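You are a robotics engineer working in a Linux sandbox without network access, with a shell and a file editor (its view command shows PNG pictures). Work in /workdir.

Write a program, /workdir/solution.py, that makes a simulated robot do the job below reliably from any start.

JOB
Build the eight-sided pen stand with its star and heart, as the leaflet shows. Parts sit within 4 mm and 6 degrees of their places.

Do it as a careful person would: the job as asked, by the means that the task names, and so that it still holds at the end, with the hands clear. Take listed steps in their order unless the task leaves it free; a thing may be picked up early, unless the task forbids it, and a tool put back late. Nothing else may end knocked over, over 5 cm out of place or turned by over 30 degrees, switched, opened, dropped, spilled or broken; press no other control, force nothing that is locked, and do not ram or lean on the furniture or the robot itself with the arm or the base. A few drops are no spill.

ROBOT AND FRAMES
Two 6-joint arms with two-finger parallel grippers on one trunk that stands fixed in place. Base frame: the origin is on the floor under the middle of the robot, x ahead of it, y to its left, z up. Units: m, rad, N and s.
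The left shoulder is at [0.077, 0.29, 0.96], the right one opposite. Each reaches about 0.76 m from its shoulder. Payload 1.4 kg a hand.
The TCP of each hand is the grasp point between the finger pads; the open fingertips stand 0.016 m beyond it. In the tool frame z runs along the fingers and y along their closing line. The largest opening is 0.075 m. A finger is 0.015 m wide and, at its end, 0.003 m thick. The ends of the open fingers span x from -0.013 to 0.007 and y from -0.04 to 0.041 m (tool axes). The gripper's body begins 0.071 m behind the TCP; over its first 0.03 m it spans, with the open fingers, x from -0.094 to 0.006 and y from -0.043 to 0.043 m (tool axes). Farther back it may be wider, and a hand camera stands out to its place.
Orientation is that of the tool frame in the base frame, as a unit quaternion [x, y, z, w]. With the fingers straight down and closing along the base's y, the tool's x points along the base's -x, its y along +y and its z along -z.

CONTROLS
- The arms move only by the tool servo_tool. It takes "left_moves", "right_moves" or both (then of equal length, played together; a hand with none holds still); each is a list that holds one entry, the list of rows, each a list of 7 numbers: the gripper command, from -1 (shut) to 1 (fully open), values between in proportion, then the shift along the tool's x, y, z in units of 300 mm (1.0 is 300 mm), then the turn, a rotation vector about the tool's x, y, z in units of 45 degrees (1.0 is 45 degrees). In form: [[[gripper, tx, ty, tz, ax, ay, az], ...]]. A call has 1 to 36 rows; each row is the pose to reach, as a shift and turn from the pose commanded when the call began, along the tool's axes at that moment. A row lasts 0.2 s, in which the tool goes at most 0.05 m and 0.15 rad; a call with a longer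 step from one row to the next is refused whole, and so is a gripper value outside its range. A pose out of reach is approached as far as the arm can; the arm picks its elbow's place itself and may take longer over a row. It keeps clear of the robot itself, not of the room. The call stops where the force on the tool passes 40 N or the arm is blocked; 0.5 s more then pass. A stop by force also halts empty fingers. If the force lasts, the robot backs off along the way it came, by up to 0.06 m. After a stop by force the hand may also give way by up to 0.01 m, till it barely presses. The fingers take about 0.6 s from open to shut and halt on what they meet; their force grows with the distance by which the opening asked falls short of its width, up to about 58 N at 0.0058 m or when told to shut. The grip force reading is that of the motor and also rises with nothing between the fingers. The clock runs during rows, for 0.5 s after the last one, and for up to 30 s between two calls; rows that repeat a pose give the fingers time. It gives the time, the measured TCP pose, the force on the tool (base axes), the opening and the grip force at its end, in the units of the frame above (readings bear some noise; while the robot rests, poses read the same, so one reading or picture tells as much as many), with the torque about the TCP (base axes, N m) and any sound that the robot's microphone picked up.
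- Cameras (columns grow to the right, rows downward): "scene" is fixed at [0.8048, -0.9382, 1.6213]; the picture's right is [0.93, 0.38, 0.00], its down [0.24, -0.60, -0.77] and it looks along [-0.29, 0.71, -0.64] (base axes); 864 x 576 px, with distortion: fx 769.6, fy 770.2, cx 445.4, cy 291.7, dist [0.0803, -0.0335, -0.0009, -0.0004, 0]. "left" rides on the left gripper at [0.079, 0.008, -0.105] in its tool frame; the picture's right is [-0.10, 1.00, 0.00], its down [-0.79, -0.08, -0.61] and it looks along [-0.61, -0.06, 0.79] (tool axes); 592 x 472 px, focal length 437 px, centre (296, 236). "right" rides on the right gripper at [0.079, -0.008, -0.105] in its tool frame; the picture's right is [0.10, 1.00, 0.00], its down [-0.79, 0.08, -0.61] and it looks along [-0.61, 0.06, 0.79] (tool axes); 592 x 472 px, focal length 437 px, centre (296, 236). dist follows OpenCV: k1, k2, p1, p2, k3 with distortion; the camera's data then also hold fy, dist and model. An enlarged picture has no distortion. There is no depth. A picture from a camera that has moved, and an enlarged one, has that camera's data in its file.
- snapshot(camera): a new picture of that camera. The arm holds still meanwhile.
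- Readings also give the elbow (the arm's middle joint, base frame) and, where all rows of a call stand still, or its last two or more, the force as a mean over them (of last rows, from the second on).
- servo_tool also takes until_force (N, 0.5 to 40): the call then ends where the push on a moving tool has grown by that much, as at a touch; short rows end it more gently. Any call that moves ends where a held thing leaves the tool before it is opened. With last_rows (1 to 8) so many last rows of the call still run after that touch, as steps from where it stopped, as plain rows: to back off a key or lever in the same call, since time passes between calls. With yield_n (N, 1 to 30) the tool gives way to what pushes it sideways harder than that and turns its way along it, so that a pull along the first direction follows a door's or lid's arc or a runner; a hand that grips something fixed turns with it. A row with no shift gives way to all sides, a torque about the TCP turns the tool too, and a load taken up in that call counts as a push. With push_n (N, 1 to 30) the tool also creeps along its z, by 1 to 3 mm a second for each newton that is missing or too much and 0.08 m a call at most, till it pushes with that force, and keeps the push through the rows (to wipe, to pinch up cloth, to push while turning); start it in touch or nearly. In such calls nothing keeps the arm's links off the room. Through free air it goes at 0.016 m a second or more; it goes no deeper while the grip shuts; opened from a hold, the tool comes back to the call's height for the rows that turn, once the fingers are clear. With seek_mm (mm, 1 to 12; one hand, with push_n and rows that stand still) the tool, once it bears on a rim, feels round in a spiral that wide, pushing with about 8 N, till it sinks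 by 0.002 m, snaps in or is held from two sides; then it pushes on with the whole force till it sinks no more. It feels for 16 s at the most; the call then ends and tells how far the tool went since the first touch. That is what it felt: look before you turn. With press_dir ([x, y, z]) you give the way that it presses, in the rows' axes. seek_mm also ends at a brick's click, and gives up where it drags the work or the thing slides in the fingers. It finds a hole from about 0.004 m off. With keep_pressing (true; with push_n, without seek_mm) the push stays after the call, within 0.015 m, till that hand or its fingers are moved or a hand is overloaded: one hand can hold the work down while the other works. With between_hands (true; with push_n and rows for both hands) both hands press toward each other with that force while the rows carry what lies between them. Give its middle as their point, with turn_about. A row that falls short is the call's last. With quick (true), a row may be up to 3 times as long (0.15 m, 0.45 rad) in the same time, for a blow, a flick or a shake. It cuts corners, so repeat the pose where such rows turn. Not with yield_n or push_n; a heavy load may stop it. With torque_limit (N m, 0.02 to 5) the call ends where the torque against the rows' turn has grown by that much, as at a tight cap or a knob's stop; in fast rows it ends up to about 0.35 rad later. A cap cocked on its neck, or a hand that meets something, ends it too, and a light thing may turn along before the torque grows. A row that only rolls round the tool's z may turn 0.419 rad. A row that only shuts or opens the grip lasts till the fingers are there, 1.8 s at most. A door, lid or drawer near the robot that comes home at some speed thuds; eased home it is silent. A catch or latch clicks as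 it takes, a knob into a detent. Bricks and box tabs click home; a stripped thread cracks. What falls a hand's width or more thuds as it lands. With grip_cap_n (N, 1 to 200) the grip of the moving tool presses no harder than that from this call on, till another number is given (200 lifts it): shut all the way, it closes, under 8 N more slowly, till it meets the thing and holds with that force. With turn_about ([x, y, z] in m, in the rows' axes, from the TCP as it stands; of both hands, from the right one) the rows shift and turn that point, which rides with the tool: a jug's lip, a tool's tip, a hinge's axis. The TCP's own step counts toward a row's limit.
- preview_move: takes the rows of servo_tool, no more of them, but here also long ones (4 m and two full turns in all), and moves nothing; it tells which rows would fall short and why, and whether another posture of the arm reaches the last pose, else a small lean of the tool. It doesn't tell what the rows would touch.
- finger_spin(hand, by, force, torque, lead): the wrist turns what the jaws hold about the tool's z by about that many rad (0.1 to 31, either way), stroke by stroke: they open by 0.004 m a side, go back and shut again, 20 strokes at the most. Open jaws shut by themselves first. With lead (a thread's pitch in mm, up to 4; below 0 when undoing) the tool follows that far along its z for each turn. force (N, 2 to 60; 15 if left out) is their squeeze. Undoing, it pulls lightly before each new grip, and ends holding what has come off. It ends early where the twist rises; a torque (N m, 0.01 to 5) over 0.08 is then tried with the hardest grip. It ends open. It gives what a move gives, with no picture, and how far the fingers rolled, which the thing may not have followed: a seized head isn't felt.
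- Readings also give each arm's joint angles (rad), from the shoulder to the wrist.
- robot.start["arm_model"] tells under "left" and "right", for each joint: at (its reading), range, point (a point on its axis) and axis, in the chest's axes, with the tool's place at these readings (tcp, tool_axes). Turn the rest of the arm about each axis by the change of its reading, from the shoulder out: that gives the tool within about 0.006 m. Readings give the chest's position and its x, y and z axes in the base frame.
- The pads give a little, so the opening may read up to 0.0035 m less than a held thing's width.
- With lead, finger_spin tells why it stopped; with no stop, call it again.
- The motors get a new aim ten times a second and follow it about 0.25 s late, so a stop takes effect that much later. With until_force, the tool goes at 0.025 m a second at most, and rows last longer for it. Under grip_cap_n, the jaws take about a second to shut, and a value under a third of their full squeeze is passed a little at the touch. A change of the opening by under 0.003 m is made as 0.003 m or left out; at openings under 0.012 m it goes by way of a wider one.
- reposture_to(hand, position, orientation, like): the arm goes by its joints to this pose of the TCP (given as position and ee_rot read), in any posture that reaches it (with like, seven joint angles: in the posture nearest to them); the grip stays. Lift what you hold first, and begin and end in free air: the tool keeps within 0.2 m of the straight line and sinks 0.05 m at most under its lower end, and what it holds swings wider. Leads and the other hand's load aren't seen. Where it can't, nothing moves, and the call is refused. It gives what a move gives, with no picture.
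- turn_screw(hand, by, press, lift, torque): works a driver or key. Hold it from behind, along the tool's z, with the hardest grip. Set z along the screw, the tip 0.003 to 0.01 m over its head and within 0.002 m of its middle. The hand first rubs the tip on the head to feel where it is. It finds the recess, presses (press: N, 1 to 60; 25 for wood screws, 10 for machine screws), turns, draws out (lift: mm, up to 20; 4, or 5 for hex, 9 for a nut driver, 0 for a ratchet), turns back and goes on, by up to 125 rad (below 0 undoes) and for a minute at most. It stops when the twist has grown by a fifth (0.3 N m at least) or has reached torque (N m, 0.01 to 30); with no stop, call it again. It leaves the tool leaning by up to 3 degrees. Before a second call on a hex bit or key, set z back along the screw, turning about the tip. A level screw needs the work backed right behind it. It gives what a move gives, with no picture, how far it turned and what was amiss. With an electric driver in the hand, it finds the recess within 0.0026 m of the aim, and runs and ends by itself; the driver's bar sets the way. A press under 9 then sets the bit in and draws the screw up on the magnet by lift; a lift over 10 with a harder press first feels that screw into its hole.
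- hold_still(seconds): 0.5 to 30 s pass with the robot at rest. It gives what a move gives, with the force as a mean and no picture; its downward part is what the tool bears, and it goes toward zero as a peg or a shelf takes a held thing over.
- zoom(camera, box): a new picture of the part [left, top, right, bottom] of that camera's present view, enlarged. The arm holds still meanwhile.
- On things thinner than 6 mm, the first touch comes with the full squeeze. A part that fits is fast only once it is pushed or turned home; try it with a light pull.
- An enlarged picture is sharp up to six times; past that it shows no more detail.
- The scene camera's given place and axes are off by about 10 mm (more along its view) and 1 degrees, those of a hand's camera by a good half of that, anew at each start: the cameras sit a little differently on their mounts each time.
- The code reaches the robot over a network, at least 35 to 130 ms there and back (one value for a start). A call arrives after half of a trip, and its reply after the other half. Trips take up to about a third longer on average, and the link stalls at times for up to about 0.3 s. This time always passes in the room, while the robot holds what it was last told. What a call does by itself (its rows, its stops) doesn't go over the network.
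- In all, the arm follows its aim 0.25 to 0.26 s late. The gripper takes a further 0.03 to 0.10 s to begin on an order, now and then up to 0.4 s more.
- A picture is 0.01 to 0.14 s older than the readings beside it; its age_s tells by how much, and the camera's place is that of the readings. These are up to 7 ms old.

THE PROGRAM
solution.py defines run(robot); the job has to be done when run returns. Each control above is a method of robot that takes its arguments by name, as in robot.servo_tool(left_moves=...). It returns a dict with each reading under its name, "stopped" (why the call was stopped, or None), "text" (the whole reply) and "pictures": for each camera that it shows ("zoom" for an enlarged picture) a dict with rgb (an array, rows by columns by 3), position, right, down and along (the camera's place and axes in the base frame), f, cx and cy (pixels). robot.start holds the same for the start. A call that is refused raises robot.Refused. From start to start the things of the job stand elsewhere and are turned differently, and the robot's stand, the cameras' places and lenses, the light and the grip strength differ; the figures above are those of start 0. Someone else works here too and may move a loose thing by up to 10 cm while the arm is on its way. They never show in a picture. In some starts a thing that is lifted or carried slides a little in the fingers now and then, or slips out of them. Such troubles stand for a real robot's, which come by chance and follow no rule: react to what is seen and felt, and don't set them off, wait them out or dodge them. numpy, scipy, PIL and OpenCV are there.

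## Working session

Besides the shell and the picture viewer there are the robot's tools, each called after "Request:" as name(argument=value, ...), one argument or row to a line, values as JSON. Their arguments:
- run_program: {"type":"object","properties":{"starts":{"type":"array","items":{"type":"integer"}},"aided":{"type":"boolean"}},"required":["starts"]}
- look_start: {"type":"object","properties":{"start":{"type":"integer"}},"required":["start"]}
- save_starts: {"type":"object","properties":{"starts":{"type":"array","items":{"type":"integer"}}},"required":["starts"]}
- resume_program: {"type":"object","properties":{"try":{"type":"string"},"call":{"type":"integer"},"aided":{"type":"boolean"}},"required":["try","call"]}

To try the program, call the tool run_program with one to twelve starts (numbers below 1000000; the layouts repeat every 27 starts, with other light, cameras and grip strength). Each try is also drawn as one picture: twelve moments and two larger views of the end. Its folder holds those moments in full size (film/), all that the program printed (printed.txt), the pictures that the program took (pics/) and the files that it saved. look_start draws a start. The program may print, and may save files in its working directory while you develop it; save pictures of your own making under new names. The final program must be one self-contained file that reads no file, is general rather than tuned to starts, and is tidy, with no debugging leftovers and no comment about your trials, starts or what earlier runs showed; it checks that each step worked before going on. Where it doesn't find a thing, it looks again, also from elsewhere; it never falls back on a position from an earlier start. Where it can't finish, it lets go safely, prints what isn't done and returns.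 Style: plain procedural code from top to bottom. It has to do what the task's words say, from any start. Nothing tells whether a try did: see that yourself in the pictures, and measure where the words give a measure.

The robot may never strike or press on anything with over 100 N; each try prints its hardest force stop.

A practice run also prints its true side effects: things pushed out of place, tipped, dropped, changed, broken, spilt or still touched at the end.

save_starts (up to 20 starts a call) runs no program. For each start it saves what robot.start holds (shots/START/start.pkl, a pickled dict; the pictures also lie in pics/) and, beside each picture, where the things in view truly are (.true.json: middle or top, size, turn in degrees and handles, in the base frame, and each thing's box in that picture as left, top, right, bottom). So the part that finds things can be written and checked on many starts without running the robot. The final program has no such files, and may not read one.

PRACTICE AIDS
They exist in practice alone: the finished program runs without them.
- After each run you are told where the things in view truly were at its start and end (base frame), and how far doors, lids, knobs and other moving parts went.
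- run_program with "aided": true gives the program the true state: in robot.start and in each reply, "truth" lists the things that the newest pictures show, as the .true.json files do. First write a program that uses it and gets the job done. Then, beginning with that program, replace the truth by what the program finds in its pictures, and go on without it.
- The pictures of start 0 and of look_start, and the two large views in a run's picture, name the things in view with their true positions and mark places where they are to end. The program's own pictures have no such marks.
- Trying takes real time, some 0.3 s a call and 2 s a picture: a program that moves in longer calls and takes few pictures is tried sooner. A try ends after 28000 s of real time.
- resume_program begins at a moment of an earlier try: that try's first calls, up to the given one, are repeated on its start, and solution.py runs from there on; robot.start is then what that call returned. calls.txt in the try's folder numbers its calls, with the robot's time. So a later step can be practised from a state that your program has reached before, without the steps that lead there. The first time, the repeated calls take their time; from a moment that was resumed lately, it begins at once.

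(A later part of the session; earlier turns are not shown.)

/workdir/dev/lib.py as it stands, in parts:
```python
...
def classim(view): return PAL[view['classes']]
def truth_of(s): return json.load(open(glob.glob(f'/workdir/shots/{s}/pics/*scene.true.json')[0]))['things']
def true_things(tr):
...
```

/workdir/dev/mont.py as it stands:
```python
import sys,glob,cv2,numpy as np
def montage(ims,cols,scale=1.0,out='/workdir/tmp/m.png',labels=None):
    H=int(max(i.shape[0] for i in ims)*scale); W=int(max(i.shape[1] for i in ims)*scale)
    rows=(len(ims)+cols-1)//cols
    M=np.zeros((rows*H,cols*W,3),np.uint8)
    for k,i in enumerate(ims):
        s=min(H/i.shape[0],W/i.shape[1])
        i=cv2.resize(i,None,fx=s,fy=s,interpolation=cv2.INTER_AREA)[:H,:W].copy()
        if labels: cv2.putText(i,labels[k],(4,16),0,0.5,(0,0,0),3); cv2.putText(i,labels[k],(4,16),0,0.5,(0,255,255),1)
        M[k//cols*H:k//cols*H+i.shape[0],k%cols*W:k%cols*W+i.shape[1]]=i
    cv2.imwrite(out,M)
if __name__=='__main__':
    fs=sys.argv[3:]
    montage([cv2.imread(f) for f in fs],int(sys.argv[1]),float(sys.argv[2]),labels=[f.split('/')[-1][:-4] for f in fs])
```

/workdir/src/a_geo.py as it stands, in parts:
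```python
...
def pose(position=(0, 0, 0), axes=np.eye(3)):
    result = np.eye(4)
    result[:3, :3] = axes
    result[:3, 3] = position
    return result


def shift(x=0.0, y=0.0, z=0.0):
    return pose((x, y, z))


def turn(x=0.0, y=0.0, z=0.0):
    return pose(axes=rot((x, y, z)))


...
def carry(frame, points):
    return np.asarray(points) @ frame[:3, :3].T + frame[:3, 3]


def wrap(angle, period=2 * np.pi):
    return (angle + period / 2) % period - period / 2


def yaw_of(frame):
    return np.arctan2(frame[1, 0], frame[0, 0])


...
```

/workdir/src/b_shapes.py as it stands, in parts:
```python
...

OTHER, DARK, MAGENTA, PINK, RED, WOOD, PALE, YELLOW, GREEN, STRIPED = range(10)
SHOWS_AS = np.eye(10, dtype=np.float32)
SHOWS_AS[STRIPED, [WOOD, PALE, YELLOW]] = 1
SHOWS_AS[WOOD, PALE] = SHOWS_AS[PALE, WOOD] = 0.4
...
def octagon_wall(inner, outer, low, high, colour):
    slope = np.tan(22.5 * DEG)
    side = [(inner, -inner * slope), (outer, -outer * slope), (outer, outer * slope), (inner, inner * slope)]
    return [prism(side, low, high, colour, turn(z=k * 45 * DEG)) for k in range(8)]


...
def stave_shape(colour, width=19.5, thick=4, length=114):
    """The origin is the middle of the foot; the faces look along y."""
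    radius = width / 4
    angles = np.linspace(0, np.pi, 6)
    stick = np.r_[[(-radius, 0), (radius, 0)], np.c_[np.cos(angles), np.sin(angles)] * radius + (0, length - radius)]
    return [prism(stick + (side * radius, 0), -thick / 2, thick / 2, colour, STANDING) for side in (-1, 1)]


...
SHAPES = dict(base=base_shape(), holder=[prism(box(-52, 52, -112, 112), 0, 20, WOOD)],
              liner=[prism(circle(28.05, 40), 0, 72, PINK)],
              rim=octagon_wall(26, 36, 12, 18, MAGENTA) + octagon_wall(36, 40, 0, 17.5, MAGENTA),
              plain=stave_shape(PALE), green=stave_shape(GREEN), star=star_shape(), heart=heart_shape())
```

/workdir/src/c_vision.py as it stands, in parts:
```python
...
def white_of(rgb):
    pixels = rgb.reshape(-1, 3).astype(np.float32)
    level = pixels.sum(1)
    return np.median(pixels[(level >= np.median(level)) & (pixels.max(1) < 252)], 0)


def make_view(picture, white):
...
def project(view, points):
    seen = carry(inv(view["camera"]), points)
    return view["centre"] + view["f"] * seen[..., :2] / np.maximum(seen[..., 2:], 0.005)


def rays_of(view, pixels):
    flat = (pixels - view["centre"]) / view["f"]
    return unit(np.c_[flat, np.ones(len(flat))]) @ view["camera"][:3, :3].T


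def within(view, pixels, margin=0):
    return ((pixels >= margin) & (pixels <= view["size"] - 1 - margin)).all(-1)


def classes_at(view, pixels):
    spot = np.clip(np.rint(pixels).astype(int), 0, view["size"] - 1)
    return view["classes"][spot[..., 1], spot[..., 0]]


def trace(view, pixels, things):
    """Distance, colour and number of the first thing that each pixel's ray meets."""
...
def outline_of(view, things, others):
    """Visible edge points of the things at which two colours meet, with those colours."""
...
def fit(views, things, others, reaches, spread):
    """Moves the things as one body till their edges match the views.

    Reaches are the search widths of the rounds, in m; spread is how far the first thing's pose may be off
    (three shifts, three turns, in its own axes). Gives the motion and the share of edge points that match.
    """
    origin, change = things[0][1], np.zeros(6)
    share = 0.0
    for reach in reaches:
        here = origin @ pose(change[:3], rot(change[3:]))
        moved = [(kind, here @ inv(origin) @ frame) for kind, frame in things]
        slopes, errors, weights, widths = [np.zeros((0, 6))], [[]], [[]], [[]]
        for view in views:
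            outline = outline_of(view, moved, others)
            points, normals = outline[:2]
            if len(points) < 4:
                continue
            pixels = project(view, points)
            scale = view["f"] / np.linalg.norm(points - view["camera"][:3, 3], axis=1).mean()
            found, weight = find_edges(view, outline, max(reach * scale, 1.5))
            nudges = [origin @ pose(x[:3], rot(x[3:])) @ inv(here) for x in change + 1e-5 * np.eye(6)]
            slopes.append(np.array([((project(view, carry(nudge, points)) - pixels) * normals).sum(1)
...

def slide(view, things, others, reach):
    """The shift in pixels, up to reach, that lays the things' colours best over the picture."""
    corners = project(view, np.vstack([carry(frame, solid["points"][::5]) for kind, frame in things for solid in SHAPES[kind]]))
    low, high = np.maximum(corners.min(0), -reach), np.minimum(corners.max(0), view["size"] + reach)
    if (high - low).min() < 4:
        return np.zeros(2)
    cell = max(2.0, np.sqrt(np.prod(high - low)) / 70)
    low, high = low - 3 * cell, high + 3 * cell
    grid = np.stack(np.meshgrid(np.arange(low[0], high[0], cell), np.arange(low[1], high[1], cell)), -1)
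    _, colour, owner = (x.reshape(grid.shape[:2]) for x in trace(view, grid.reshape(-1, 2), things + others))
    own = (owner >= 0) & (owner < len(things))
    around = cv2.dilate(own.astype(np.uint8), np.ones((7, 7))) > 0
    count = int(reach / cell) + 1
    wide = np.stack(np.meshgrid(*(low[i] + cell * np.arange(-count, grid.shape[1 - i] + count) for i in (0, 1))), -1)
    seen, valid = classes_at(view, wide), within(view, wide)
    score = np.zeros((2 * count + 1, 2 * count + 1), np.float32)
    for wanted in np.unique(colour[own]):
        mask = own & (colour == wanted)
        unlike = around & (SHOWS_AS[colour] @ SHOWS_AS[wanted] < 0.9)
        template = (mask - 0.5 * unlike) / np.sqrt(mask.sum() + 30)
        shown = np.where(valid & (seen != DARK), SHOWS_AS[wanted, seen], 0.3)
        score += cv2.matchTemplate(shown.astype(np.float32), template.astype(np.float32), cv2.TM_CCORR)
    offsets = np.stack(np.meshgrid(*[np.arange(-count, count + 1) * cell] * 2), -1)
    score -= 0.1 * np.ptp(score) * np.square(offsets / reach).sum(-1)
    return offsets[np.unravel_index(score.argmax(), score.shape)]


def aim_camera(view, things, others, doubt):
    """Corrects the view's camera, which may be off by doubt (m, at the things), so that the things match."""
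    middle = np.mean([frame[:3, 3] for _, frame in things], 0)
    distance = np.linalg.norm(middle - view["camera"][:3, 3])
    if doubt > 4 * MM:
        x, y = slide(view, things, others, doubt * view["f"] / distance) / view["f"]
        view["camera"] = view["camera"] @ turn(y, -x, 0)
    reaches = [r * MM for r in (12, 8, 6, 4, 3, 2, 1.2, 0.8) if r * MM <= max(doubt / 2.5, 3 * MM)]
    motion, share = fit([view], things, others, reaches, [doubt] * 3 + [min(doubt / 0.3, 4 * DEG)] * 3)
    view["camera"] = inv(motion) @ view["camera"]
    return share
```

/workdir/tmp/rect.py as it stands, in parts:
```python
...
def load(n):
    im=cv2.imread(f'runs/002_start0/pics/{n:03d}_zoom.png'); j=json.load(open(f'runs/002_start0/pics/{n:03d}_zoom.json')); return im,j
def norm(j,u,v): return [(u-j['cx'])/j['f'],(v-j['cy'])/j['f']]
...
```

View /workdir/tmp/a.png

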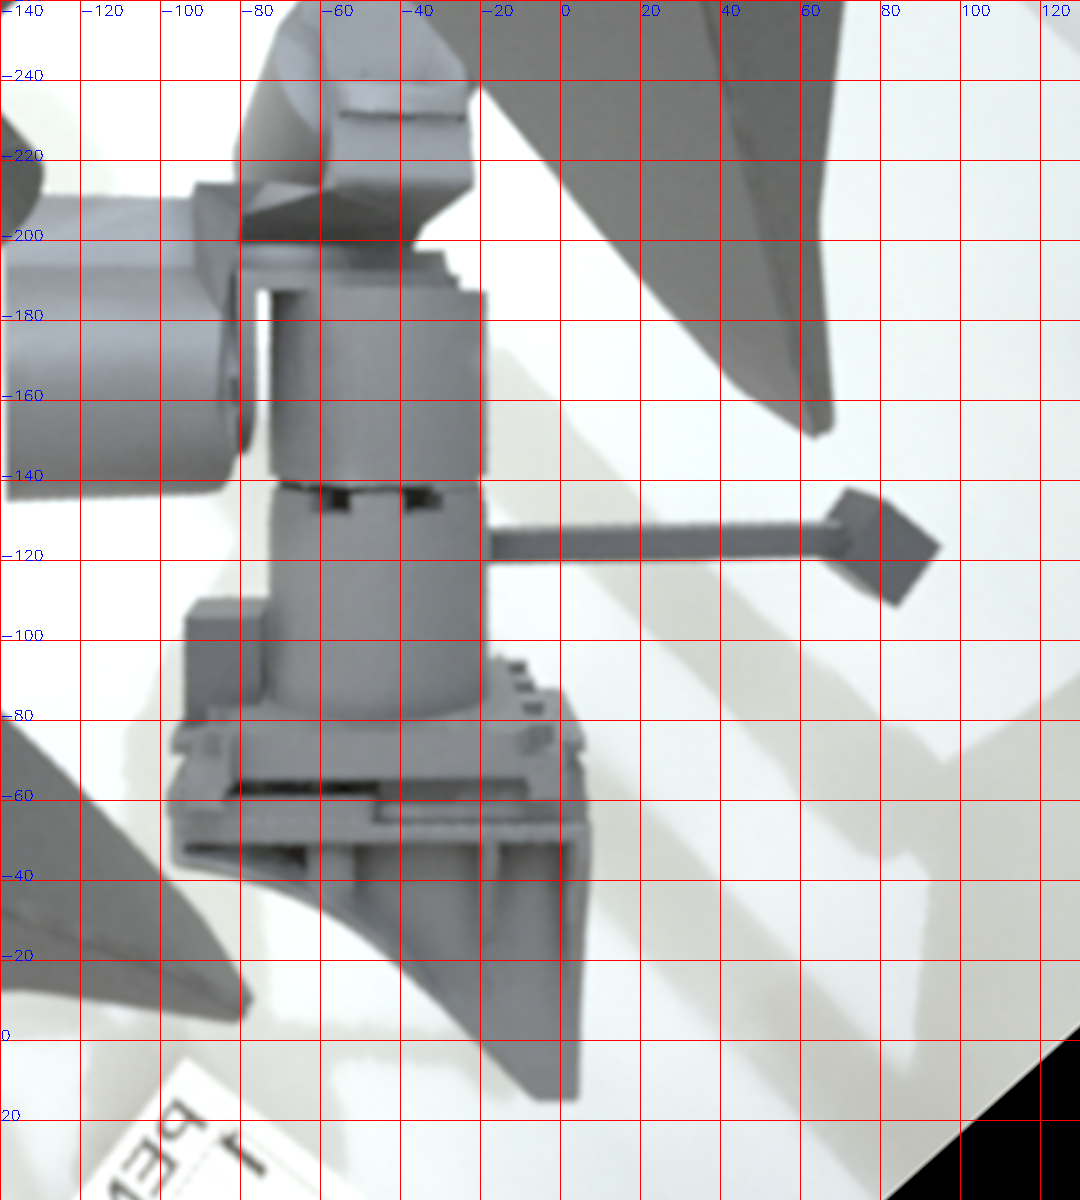

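```bash
cd /workdir
python3 - <<'E'
import re
p='/workdir/src/c_vision.py'; s=open(p).read()
a=s.index('def slide('); b=s.index('def aim_camera(')
s=s[:a]+'''def points_of(things, every=5):
    return np.vstack([carry(frame, solid["points"][::every]) for kind, frame in things for solid in SHAPES[kind]])


def slide(view, things, others, reach):
    """The shift in pixels, up to reach, that lays the things' colours best over the picture, and its merit."""
    corners = project(view, points_of(things))
    low, high = np.maximum(corners.min(0), -reach), np.minimum(corners.max(0), view["size"] + reach)
    if (high - low).min() < 4:
        return np.zeros(2), 0.0
    cell = max(1.5, np.sqrt(np.prod(high - low)) / 70)
    low, high = low - 3 * cell, high + 3 * cell
    grid = np.stack(np.meshgrid(np.arange(low[0], high[0], cell), np.arange(low[1], high[1], cell)), -1)
    _, colour, owner = (x.reshape(grid.shape[:2]) for x in trace(view, grid.reshape(-1, 2), things + others))
    own = (owner >= 0) & (owner < len(things))
    around = cv2.dilate(own.astype(np.uint8), np.ones((7, 7))) > 0
    count = int(reach / cell) + 1
    wide = np.stack(np.meshgrid(*(low[i] + cell * np.arange(-count, grid.shape[1 - i] + count) for i in (0, 1))), -1)
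    seen, valid = classes_at(view, wide), within(view, wide)
    score, full = np.zeros((2 * count + 1, 2 * count + 1), np.float32), 1e-6
    for wanted in np.unique(colour[own]):
        mask = own & (colour == wanted)
        unlike = around & (SHOWS_AS[colour] @ SHOWS_AS[wanted] < 0.9)
        template = (mask - 0.5 * unlike) / np.sqrt(mask.sum() + 30)
        shown = np.where(valid & (seen != DARK), SHOWS_AS[wanted, seen], 0.3)
        score += cv2.matchTemplate(shown.astype(np.float32), template.astype(np.float32), cv2.TM_CCORR)
        full += template[mask].sum()
    offsets = np.stack(np.meshgrid(*[np.arange(-count, count + 1) * cell] * 2), -1)
    best = np.unravel_index((score - 0.05 * full * np.square(offsets / reach).sum(-1)).argmax(), score.shape)
    return offsets[best], score[best] / full


def distance_to(view, things):
    return np.linalg.norm(np.mean([frame[:3, 3] for _, frame in things], 0) - view["camera"][:3, 3])


def reaches_for(doubt):
    return [r * MM for r in (12, 8, 6, 4, 3, 2, 1.2, 0.8) if r * MM <= max(doubt / 2.5, 3 * MM)]


def on_level(view, pixel, height):
    ray, eye = rays_of(view, np.array([pixel]))[0], view["camera"][:3, 3]
    return eye + ray * (height - eye[2]) / min(ray[2], -0.05)


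def moved(motion, things):
    return [(kind, motion @ frame) for kind, frame in things]


def slide_level(view, things, others, doubt):
    """The level shift, up to doubt (m), that lays the things best over the picture, and its merit."""
    offset, merit = slide(view, things, others, doubt * view["f"] / distance_to(view, things))
    middle = things[0][1][:3, 3]
    return pose(on_level(view, project(view, middle) + offset, middle[2]) - middle), merit


def aim_camera(view, things, others, doubt):
    """Corrects the view's camera, which may be off by doubt (m, at the things), so that the things match."""
    if doubt > 4 * MM:
        x, y = slide(view, things, others, doubt * view["f"] / distance_to(view, things))[0] / view["f"]
        view["camera"] = view["camera"] @ turn(y, -x, 0)
    motion, share = fit([view], things, others, reaches_for(doubt), [doubt] * 3 + [min(doubt / 0.3, 4 * DEG)] * 3)
    view["camera"] = inv(motion) @ view["camera"]
    return share


def search(view, things, others, colour, period):
    """Tries things that stand on a level at every patch of a colour. Gives the motions, the likeliest first."""
    origin = things[0][1]
    own = np.vstack([carry(frame, solid["points"]) for kind, frame in things for solid in SHAPES[kind]
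                     if solid["colour"] == colour])
    middle, span = own.mean(0), np.ptp(own, axis=0)[:2].max()
    patches = cv2.morphologyEx((view["classes"] == colour).astype(np.uint8), cv2.MORPH_CLOSE, np.ones((3, 3)))
    _, _, stats, centres = cv2.connectedComponentsWithStats(patches)
    tries = []
    for (_, _, width, height, area), centre in zip(stats[1:], centres[1:]):
        spot = on_level(view, centre, middle[2])
        size = span * view["f"] / np.linalg.norm(spot - view["camera"][:3, 3])
        if area < 0.03 * size ** 2 or not 0.4 * size < max(width, height) < 2.5 * size or np.hypot(*spot[:2]) > 1.0:
            continue
        turns = []
        for angle in np.arange(0, period, 15 * DEG):
            motion = pose(spot) @ turn(z=angle - yaw_of(origin)) @ pose(-middle)
            step, merit = slide_level(view, moved(motion, things), others, 0.4 * span)
            turns.append((merit, step @ motion))
        tries.append(max(turns, key=lambda entry: entry[0]))
    return [motion for merit, motion in sorted(tries, key=lambda entry: -entry[0]) if merit > 0.3]
'''
s=s.replace('''        moved = [(kind, here @ inv(origin) @ frame) for kind, frame in things]
''','').replace('outline_of(view, moved, others)','outline_of(view, moved(here @ inv(origin), things), others)')
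open(p,'w').write(s)
p='/workdir/src/b_shapes.py'; s=open(p).read()
s=s.replace('GREEN, STRIPED = range(10)','GREEN, STRIPED, EITHER = range(11)').replace('np.eye(10,','np.eye(11,').replace('SHOWS_AS[STRIPED, [WOOD, PALE, YELLOW]] = 1','SHOWS_AS[STRIPED, [WOOD, PALE, YELLOW]] = SHOWS_AS[EITHER, [PALE, GREEN]] = 1')
s=s.replace('green=stave_shape(GREEN), star','green=stave_shape(GREEN), stave=stave_shape(EITHER),\n              star').replace('octagon_wall(26, 36,','octagon_wall(26.7, 36,')
s+='''
TABLE = 0.74
HOLDER_SLOTS = [(x, y) for y in (-92, -46, 0, 46) for x in (-27, 27)]


def in_holder(x, y):
    return shift(x * MM, (y + 0.3) * MM, 6 * MM) @ turn(x=-2.7 * DEG)


def full_holder(frame):
    return ([("holder", frame), ("star", frame @ in_holder(-30, 96)), ("heart", frame @ in_holder(30, 96))]
            + [("stave", frame @ in_holder(*slot)) for slot in HOLDER_SLOTS])
'''
open(p,'w').write(s)
E
cat > tmp/t6.py <<'E'
exec(open('/workdir/dev/lib.py').read())
def undist(p):
    K=np.array([[p['f'],0,p['cx']-.5],[0,p['fy'],p['cy']-.5],[0,0,1]]); K2=K.copy(); K2[1,1]=p['f']
    return dict(p,rgb=cv2.undistort(p['rgb'],K,p['dist'],None,K2))
for s in range(20):
    st=pickle.load(open(f'shots/{s}/start.pkl','rb')); p=st['pictures']['scene']
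    v=make_view(undist(p),white_of(p['rgb'])); TH=dict(true_things(truth_of(s))); o='%2d'%s
    F=shift(z=TABLE)
    for k,th,col,per in(('holder',full_holder(F),WOOD,2*np.pi),('base',[('base',F)],MAGENTA,2*np.pi),('liner',[('liner',F)],PINK,.1),('rim',[('rim',F)],MAGENTA,np.pi/4)):
        t0=time.time(); ms=search(v,th,[],col,per); sh=[]
        for m in ms[:3]:
            m2,share=fit([v],moved(m,th),[],[.008,.005,.003],[.02,.02,.002,.01,.01,.2]); sh.append((share,m2@m@F))
        G=sh[0][1]
        o+=' | %s %d (%3.0f %3.0f %4.0f) %s %.1fs'%(k,len(ms),*((G-TH[k])[:2,3]*1000),wrap(yaw_of(G)-yaw_of(TH[k]),per)/DEG,' '.join('%.2f'%x[0] for x in sh),time.time()-t0)
    print(o)
E
time python3 tmp/t6.py
```

```text
Traceback (most recent call last):
  File "/workdir/tmp/t6.py", line 13, in <module>
    G=sh[0][1]
      ~~^^^
IndexError: list index out of range

real	0m2.089s
user	0m2.061s
sys	0m0.082s
```

```bash
cd /workdir; sed -i 's/        G=sh\[0\]\[1\]/        if not sh: o+=" | %s NONE"%k; continue\n        G=sh[0][1]/' tmp/t6.py; sed -i 's/for s in range(20)/for s in range(0,20,4)/' tmp/t6.py; time python3 tmp/t6.py; cat >> tmp/t6.py <<'E'
E
python3 - <<'E'
exec(open('/workdir/dev/lib.py').read())
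ims=[]
for s in (0,4,8,15):
    st=pickle.load(open(f'shots/{s}/start.pkl','rb')); p=st['pictures']['scene']
    v=make_view(p,white_of(p['rgb'])); ims.append(classim(v))
montage(ims,2,1)
E
```

```text
 0 | holder NONE | base 1 ( -7  28    1) 0.86 0.4s | liner 2 ( -6  29    1) 0.74 0.13 0.0s | rim 2 ( -5  27   -0) 0.85 0.49 0.0s
 4 | holder NONE | base 1 (  2  -8   -0) 0.93 0.6s | liner 2 (  2  -9   -2) 0.69 0.27 0.0s | rim 2 (  1  -8   -0) 0.84 0.47 0.1s
 8 | holder 1 ( 19 -16    0) 0.76 1.0s | base 1 ( 17 -15   -1) 0.86 0.5s | liner 1 ( 11 -15   -0) 0.66 0.0s | rim 2 ( 14 -18    0) 0.78 0.57 0.0s
12 | holder NONE | base 1 (  2   2   -2) 0.82 0.7s | liner 2 (  6  -2    2) 0.79 0.27 0.0s | rim 2 ( -0  -7   -1) 0.88 0.46 0.1s
16 | holder NONE | base 1 (-19   0    1) 0.86 0.7s | liner 2 (-18   1   -2) 0.64 0.19 0.0s | rim 2 (-16   2    1) 0.92 0.43 0.1s
real	0m8.966s
user	0m8.991s
sys	0m0.083s
```

View /workdir/tmp/m.png

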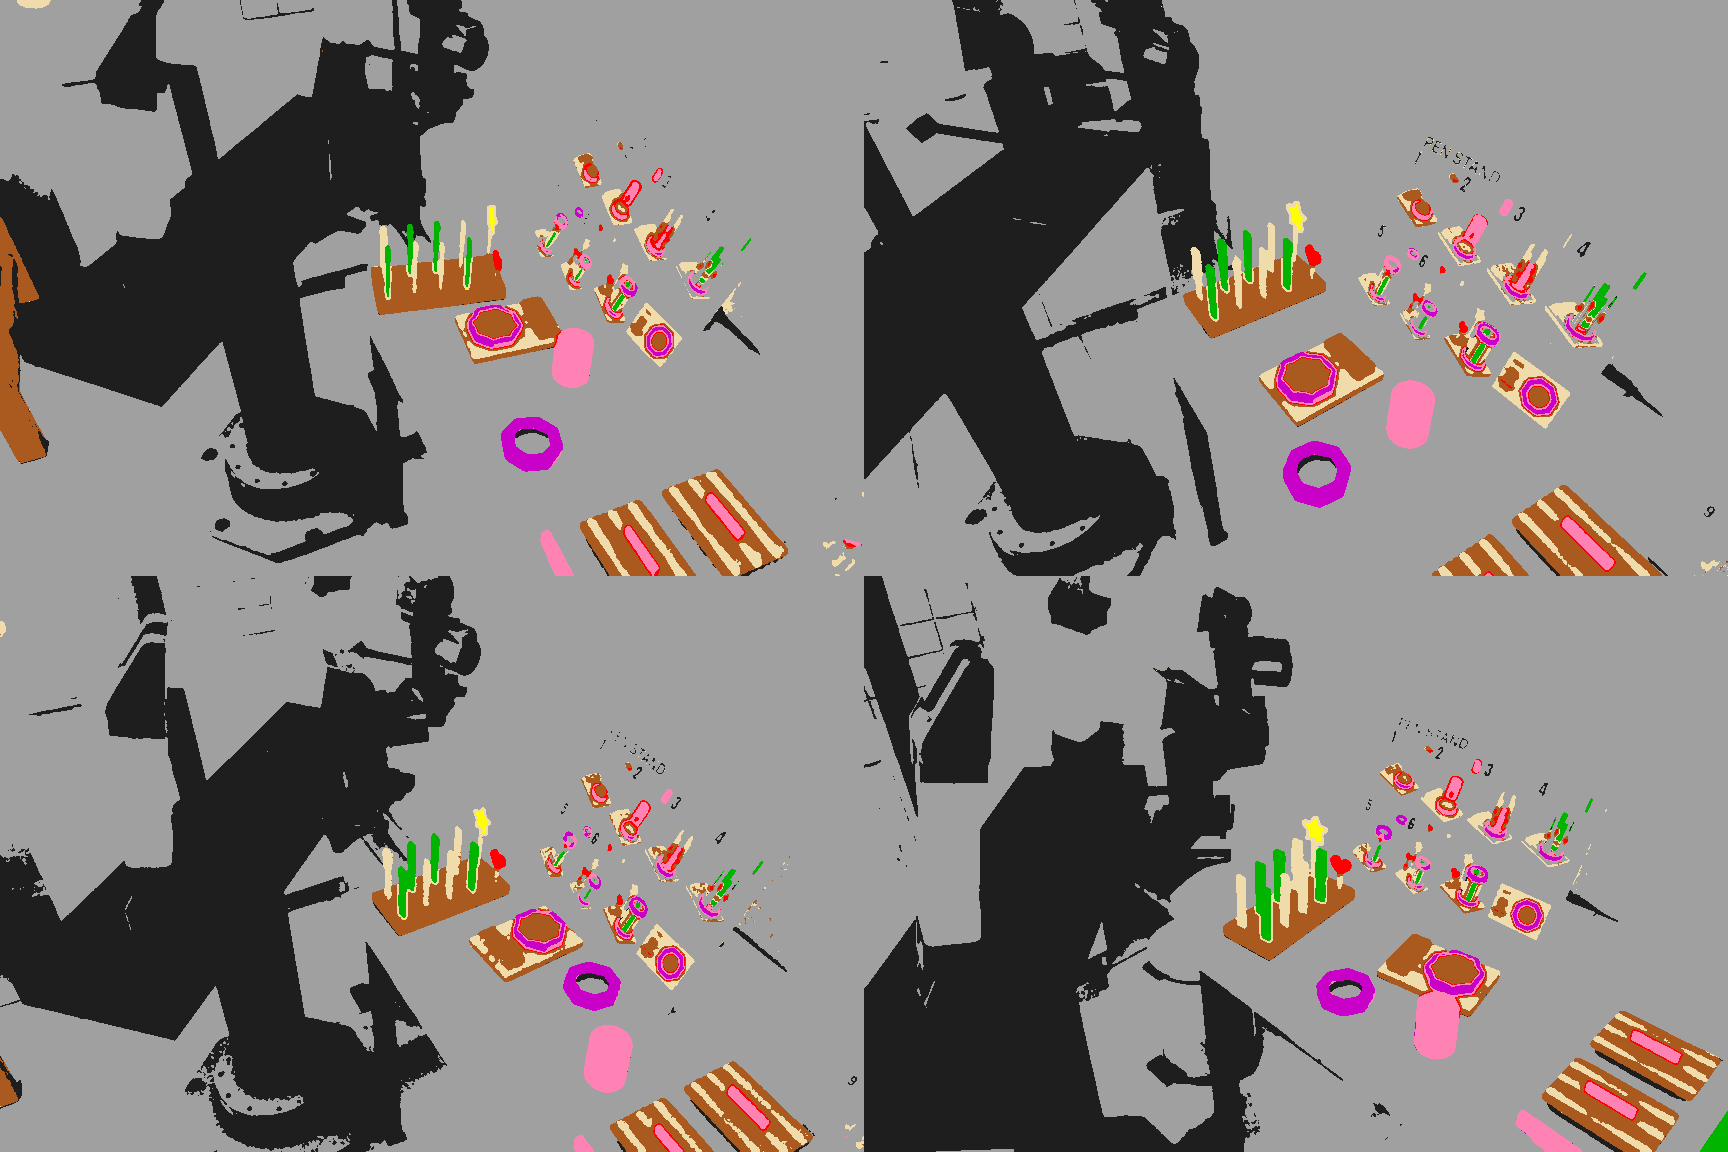

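```bash
cd /workdir; python3 - <<'E'
exec(open('/workdir/dev/lib.py').read())
for s in (0,4,12):
    st=pickle.load(open(f'shots/{s}/start.pkl','rb')); p=st['pictures']['scene']
    v=make_view(p,white_of(p['rgb'])); H=dict(true_things(truth_of(s)))['holder']
    print([round(float(slide_level(v,full_holder(H@turn(z=a*DEG)),[],.09)[1]),2) for a in (-10,-7,-4,0,4,7,10,180)])
    patches = cv2.morphologyEx((v["classes"] == WOOD).astype(np.uint8), cv2.MORPH_CLOSE, np.ones((3, 3)))
    _, _, stats, centres = cv2.connectedComponentsWithStats(patches); print(stats[stats[:,4]>500].tolist(), .224*v['f']/distance_to(v,[('h',H)]))
E
```

```text
[-0.39, -0.45, -0.25, 0.03, 0.08, -0.05, -0.1, -0.4]
[[0, 0, 864, 576, 474874], [0, 217, 46, 247, 5237], [371, 253, 135, 62, 5042], [455, 296, 106, 68, 1878], [474, 310, 42, 28, 843], [662, 469, 126, 107, 4309], [633, 500, 63, 76, 696], [592, 504, 83, 72, 2059], [580, 519, 42, 57, 616]] 127.20346955909174
[-0.3, -0.25, 0.03, 0.24, 0.1, -0.1, -0.23, -0.15]
[[0, 0, 864, 576, 480041], [533, 189, 39, 38, 538], [319, 255, 143, 84, 4635], [395, 333, 125, 93, 2340], [419, 358, 47, 35, 1175], [648, 485, 150, 91, 4834], [619, 534, 46, 42, 501], [600, 542, 44, 34, 610]] 126.7454482019649
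[-0.19, -0.09, 0.11, 0.16, -0.01, -0.1, -0.17, -0.18]
[[0, 0, 864, 576, 479268], [372, 230, 137, 99, 4649], [405, 298, 115, 93, 1980], [428, 325, 42, 36, 1094], [0, 334, 15, 72, 564], [708, 462, 131, 114, 4889], [683, 511, 66, 65, 674], [650, 516, 80, 60, 1641]] 124.02590474457138
```

```bash
cd /workdir; python3 - <<'E'
p='/workdir/src/c_vision.py'; s=open(p).read()
s=s.replace('''    around = cv2.dilate(own.astype(np.uint8), np.ones((7, 7))) > 0
''','')
s=s.replace('''        unlike = around & (SHOWS_AS[colour] @ SHOWS_AS[wanted] < 0.9)
        template = (mask - 0.5 * unlike) / np.sqrt(mask.sum() + 30)
''','''        unlike = (cv2.dilate(mask.astype(np.uint8), np.ones((7, 7))) > 0) & (SHOWS_AS[colour] @ SHOWS_AS[wanted] < 0.9)
        template = (mask - 0.6 * unlike * min(1, mask.sum() / max(unlike.sum(), 1))) / np.sqrt(mask.sum() + 30)
''')
s=s.replace("np.arange(0, period, 15 * DEG)","np.arange(0, period, min(15 * DEG, 0.03 / span))")
open(p,'w').write(s)
E
sed -i 's/for s in range(0,20,4)/for s in range(20)/' tmp/t6.py; time python3 tmp/t6.py
```

```text
 0 | holder 2 ( -7  27    1) 0.79 0.27 2.7s | base 1 ( -7  28    1) 0.86 0.3s | liner 2 ( -6  29    1) 0.74 0.13 0.0s | rim 2 ( -5  27   -0) 0.85 0.49 0.0s
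 1 | holder 1 (  4   2   -1) 0.87 2.7s | base 1 (  6   4   -1) 0.85 0.6s | liner 3 (  4   4   -2) 0.89 0.32 0.16 0.0s | rim 2 (  5  -0   -0) 0.91 0.50 0.1s
 2 | holder 1 (  4 -15    0) 0.90 1.9s | base 1 (  4 -12    0) 0.86 0.8s | liner 2 (  5 -11   -2) 0.88 0.25 0.0s | rim 2 (  6 -11   -0) 0.89 0.51 0.1s
 3 | holder 2 ( 20  15   -1) 0.87 0.87 2.3s | base 1 ( 19  19    0) 0.91 0.6s | liner 2 ( 19  17   -0) 0.82 0.18 0.0s | rim 2 ( 18  15    1) 0.86 0.45 0.0s
 4 | holder 1 (  4  -8   -0) 0.80 1.0s | base 1 (  2  -8   -0) 0.93 0.6s | liner 2 (  2  -9   -2) 0.69 0.27 0.0s | rim 2 (  1  -8   -0) 0.84 0.47 0.1s
 5 | holder 2 (  8  10   -0) 0.91 0.14 1.0s | base 1 (  8  13   -0) 0.93 0.8s | liner 2 (  8  12    2) 0.97 0.38 0.0s | rim 2 (  7  12    0) 0.82 0.34 0.1s
 6 | holder 1 ( 15   2    0) 0.90 1.4s | base 1 ( 11   4   -1) 0.90 0.7s | liner 2 ( 12  -2    1) 0.67 0.38 0.0s | rim 2 (  9  -1   -2) 0.85 0.52 0.1s
 7 | holder 2 (-18 -14    0) 0.89 0.31 2.2s | base 1 (-17 -13   -1) 0.84 0.4s | liner 1 (-16 -17   -3) 0.79 0.0s | rim 2 (-15 -16   -1) 0.87 0.34 0.0s
 8 | holder 2 ( 19 -16    0) 0.75 0.20 1.8s | base 1 ( 17 -15   -1) 0.86 0.5s | liner 1 ( 11 -15   -0) 0.66 0.0s | rim 2 ( 14 -18    2) 0.79 0.57 0.0s
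 9 | holder 2 ( -8  18   -0) 0.91 0.21 1.0s | base 1 ( -8  16   -1) 0.81 0.7s | liner 2 ( -9  19    2) 0.84 0.26 0.0s | rim 2 ( -9  14   -1) 0.90 0.44 0.1s
10 | holder 1 ( 16   2    0) 0.84 2.3s | base 1 ( 19   6   -1) 0.90 0.6s | liner 2 ( 18   3   -3) 0.89 0.53 0.0s | rim 2 ( 20   4   -0) 0.86 0.34 0.1s
11 | holder 3 (  1 -24    1) 0.79 0.45 0.11 2.0s | base 1 (  0 -21    0) 0.84 0.4s | liner 1 (213 -310   -0) 0.18 0.0s | rim 2 ( -1 -19   -3) 0.83 0.60 0.0s
12 | holder 2 (  6   2   -2) 0.81 0.82 2.3s | base 1 (  2   2   -2) 0.82 0.7s | liner 2 (  6  -2    2) 0.79 0.27 0.0s | rim 2 ( -0  -7   -1) 0.88 0.46 0.1s
13 | holder 1 ( -6  -9   -1) 0.80 1.4s | base 1 (-10 -13   -1) 0.80 0.7s | liner 2 ( -8  -9    2) 0.97 0.24 0.0s | rim 2 (-14 -12   -1) 0.88 0.46 0.1s
14 | holder 1 (-13   1   -2) 0.84 2.5s | base 1 (-13  -3   -0) 0.91 0.7s | liner 1 (-16  -4    1) 0.87 0.0s | rim 2 (-13  -7   -1) 0.85 0.36 0.1s
15 | holder 1 ( 10   7    0) 0.87 1.4s | base 1 ( 11  10    0) 0.83 0.6s | liner 3 ( 97 -187   -1) 0.20 0.31 0.27 0.0s | rim 2 ( 10   8   -0) 0.80 0.39 0.1s
16 | holder 2 (-20  -2    1) 0.88 0.15 1.9s | base 1 (-19   0    1) 0.86 0.7s | liner 2 (-18   1   -2) 0.64 0.19 0.0s | rim 2 (-16   2    1) 0.92 0.43 0.1s
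17 | holder 2 (-10   4   -1) 0.80 0.17 1.4s | base 1 (-10   0   -1) 0.93 0.6s | liner 2 (-12   3    0) 1.00 0.31 0.0s | rim 2 (-14   1   -1) 0.85 0.41 0.1s
18 | holder 2 (-21  36   -1) 0.52 0.37 3.1s | base 1 (-15  38   -1) 0.58 0.7s | liner 3 ( -5  29   -2) 0.92 0.35 0.20 0.0s | rim 2 ( -8  23    8) 0.65 0.33 0.1s
19 | holder 1 (  1  -5   -0) 0.84 1.4s | base 1 (  0  -6   -1) 0.85 0.7s | liner 2 ( -3  -5   -2) 0.61 0.20 0.0s | rim 2 ( -1  -6   -1) 0.88 0.41 0.1s
real	0m53.327s
user	0m53.131s
sys	0m0.276s
```

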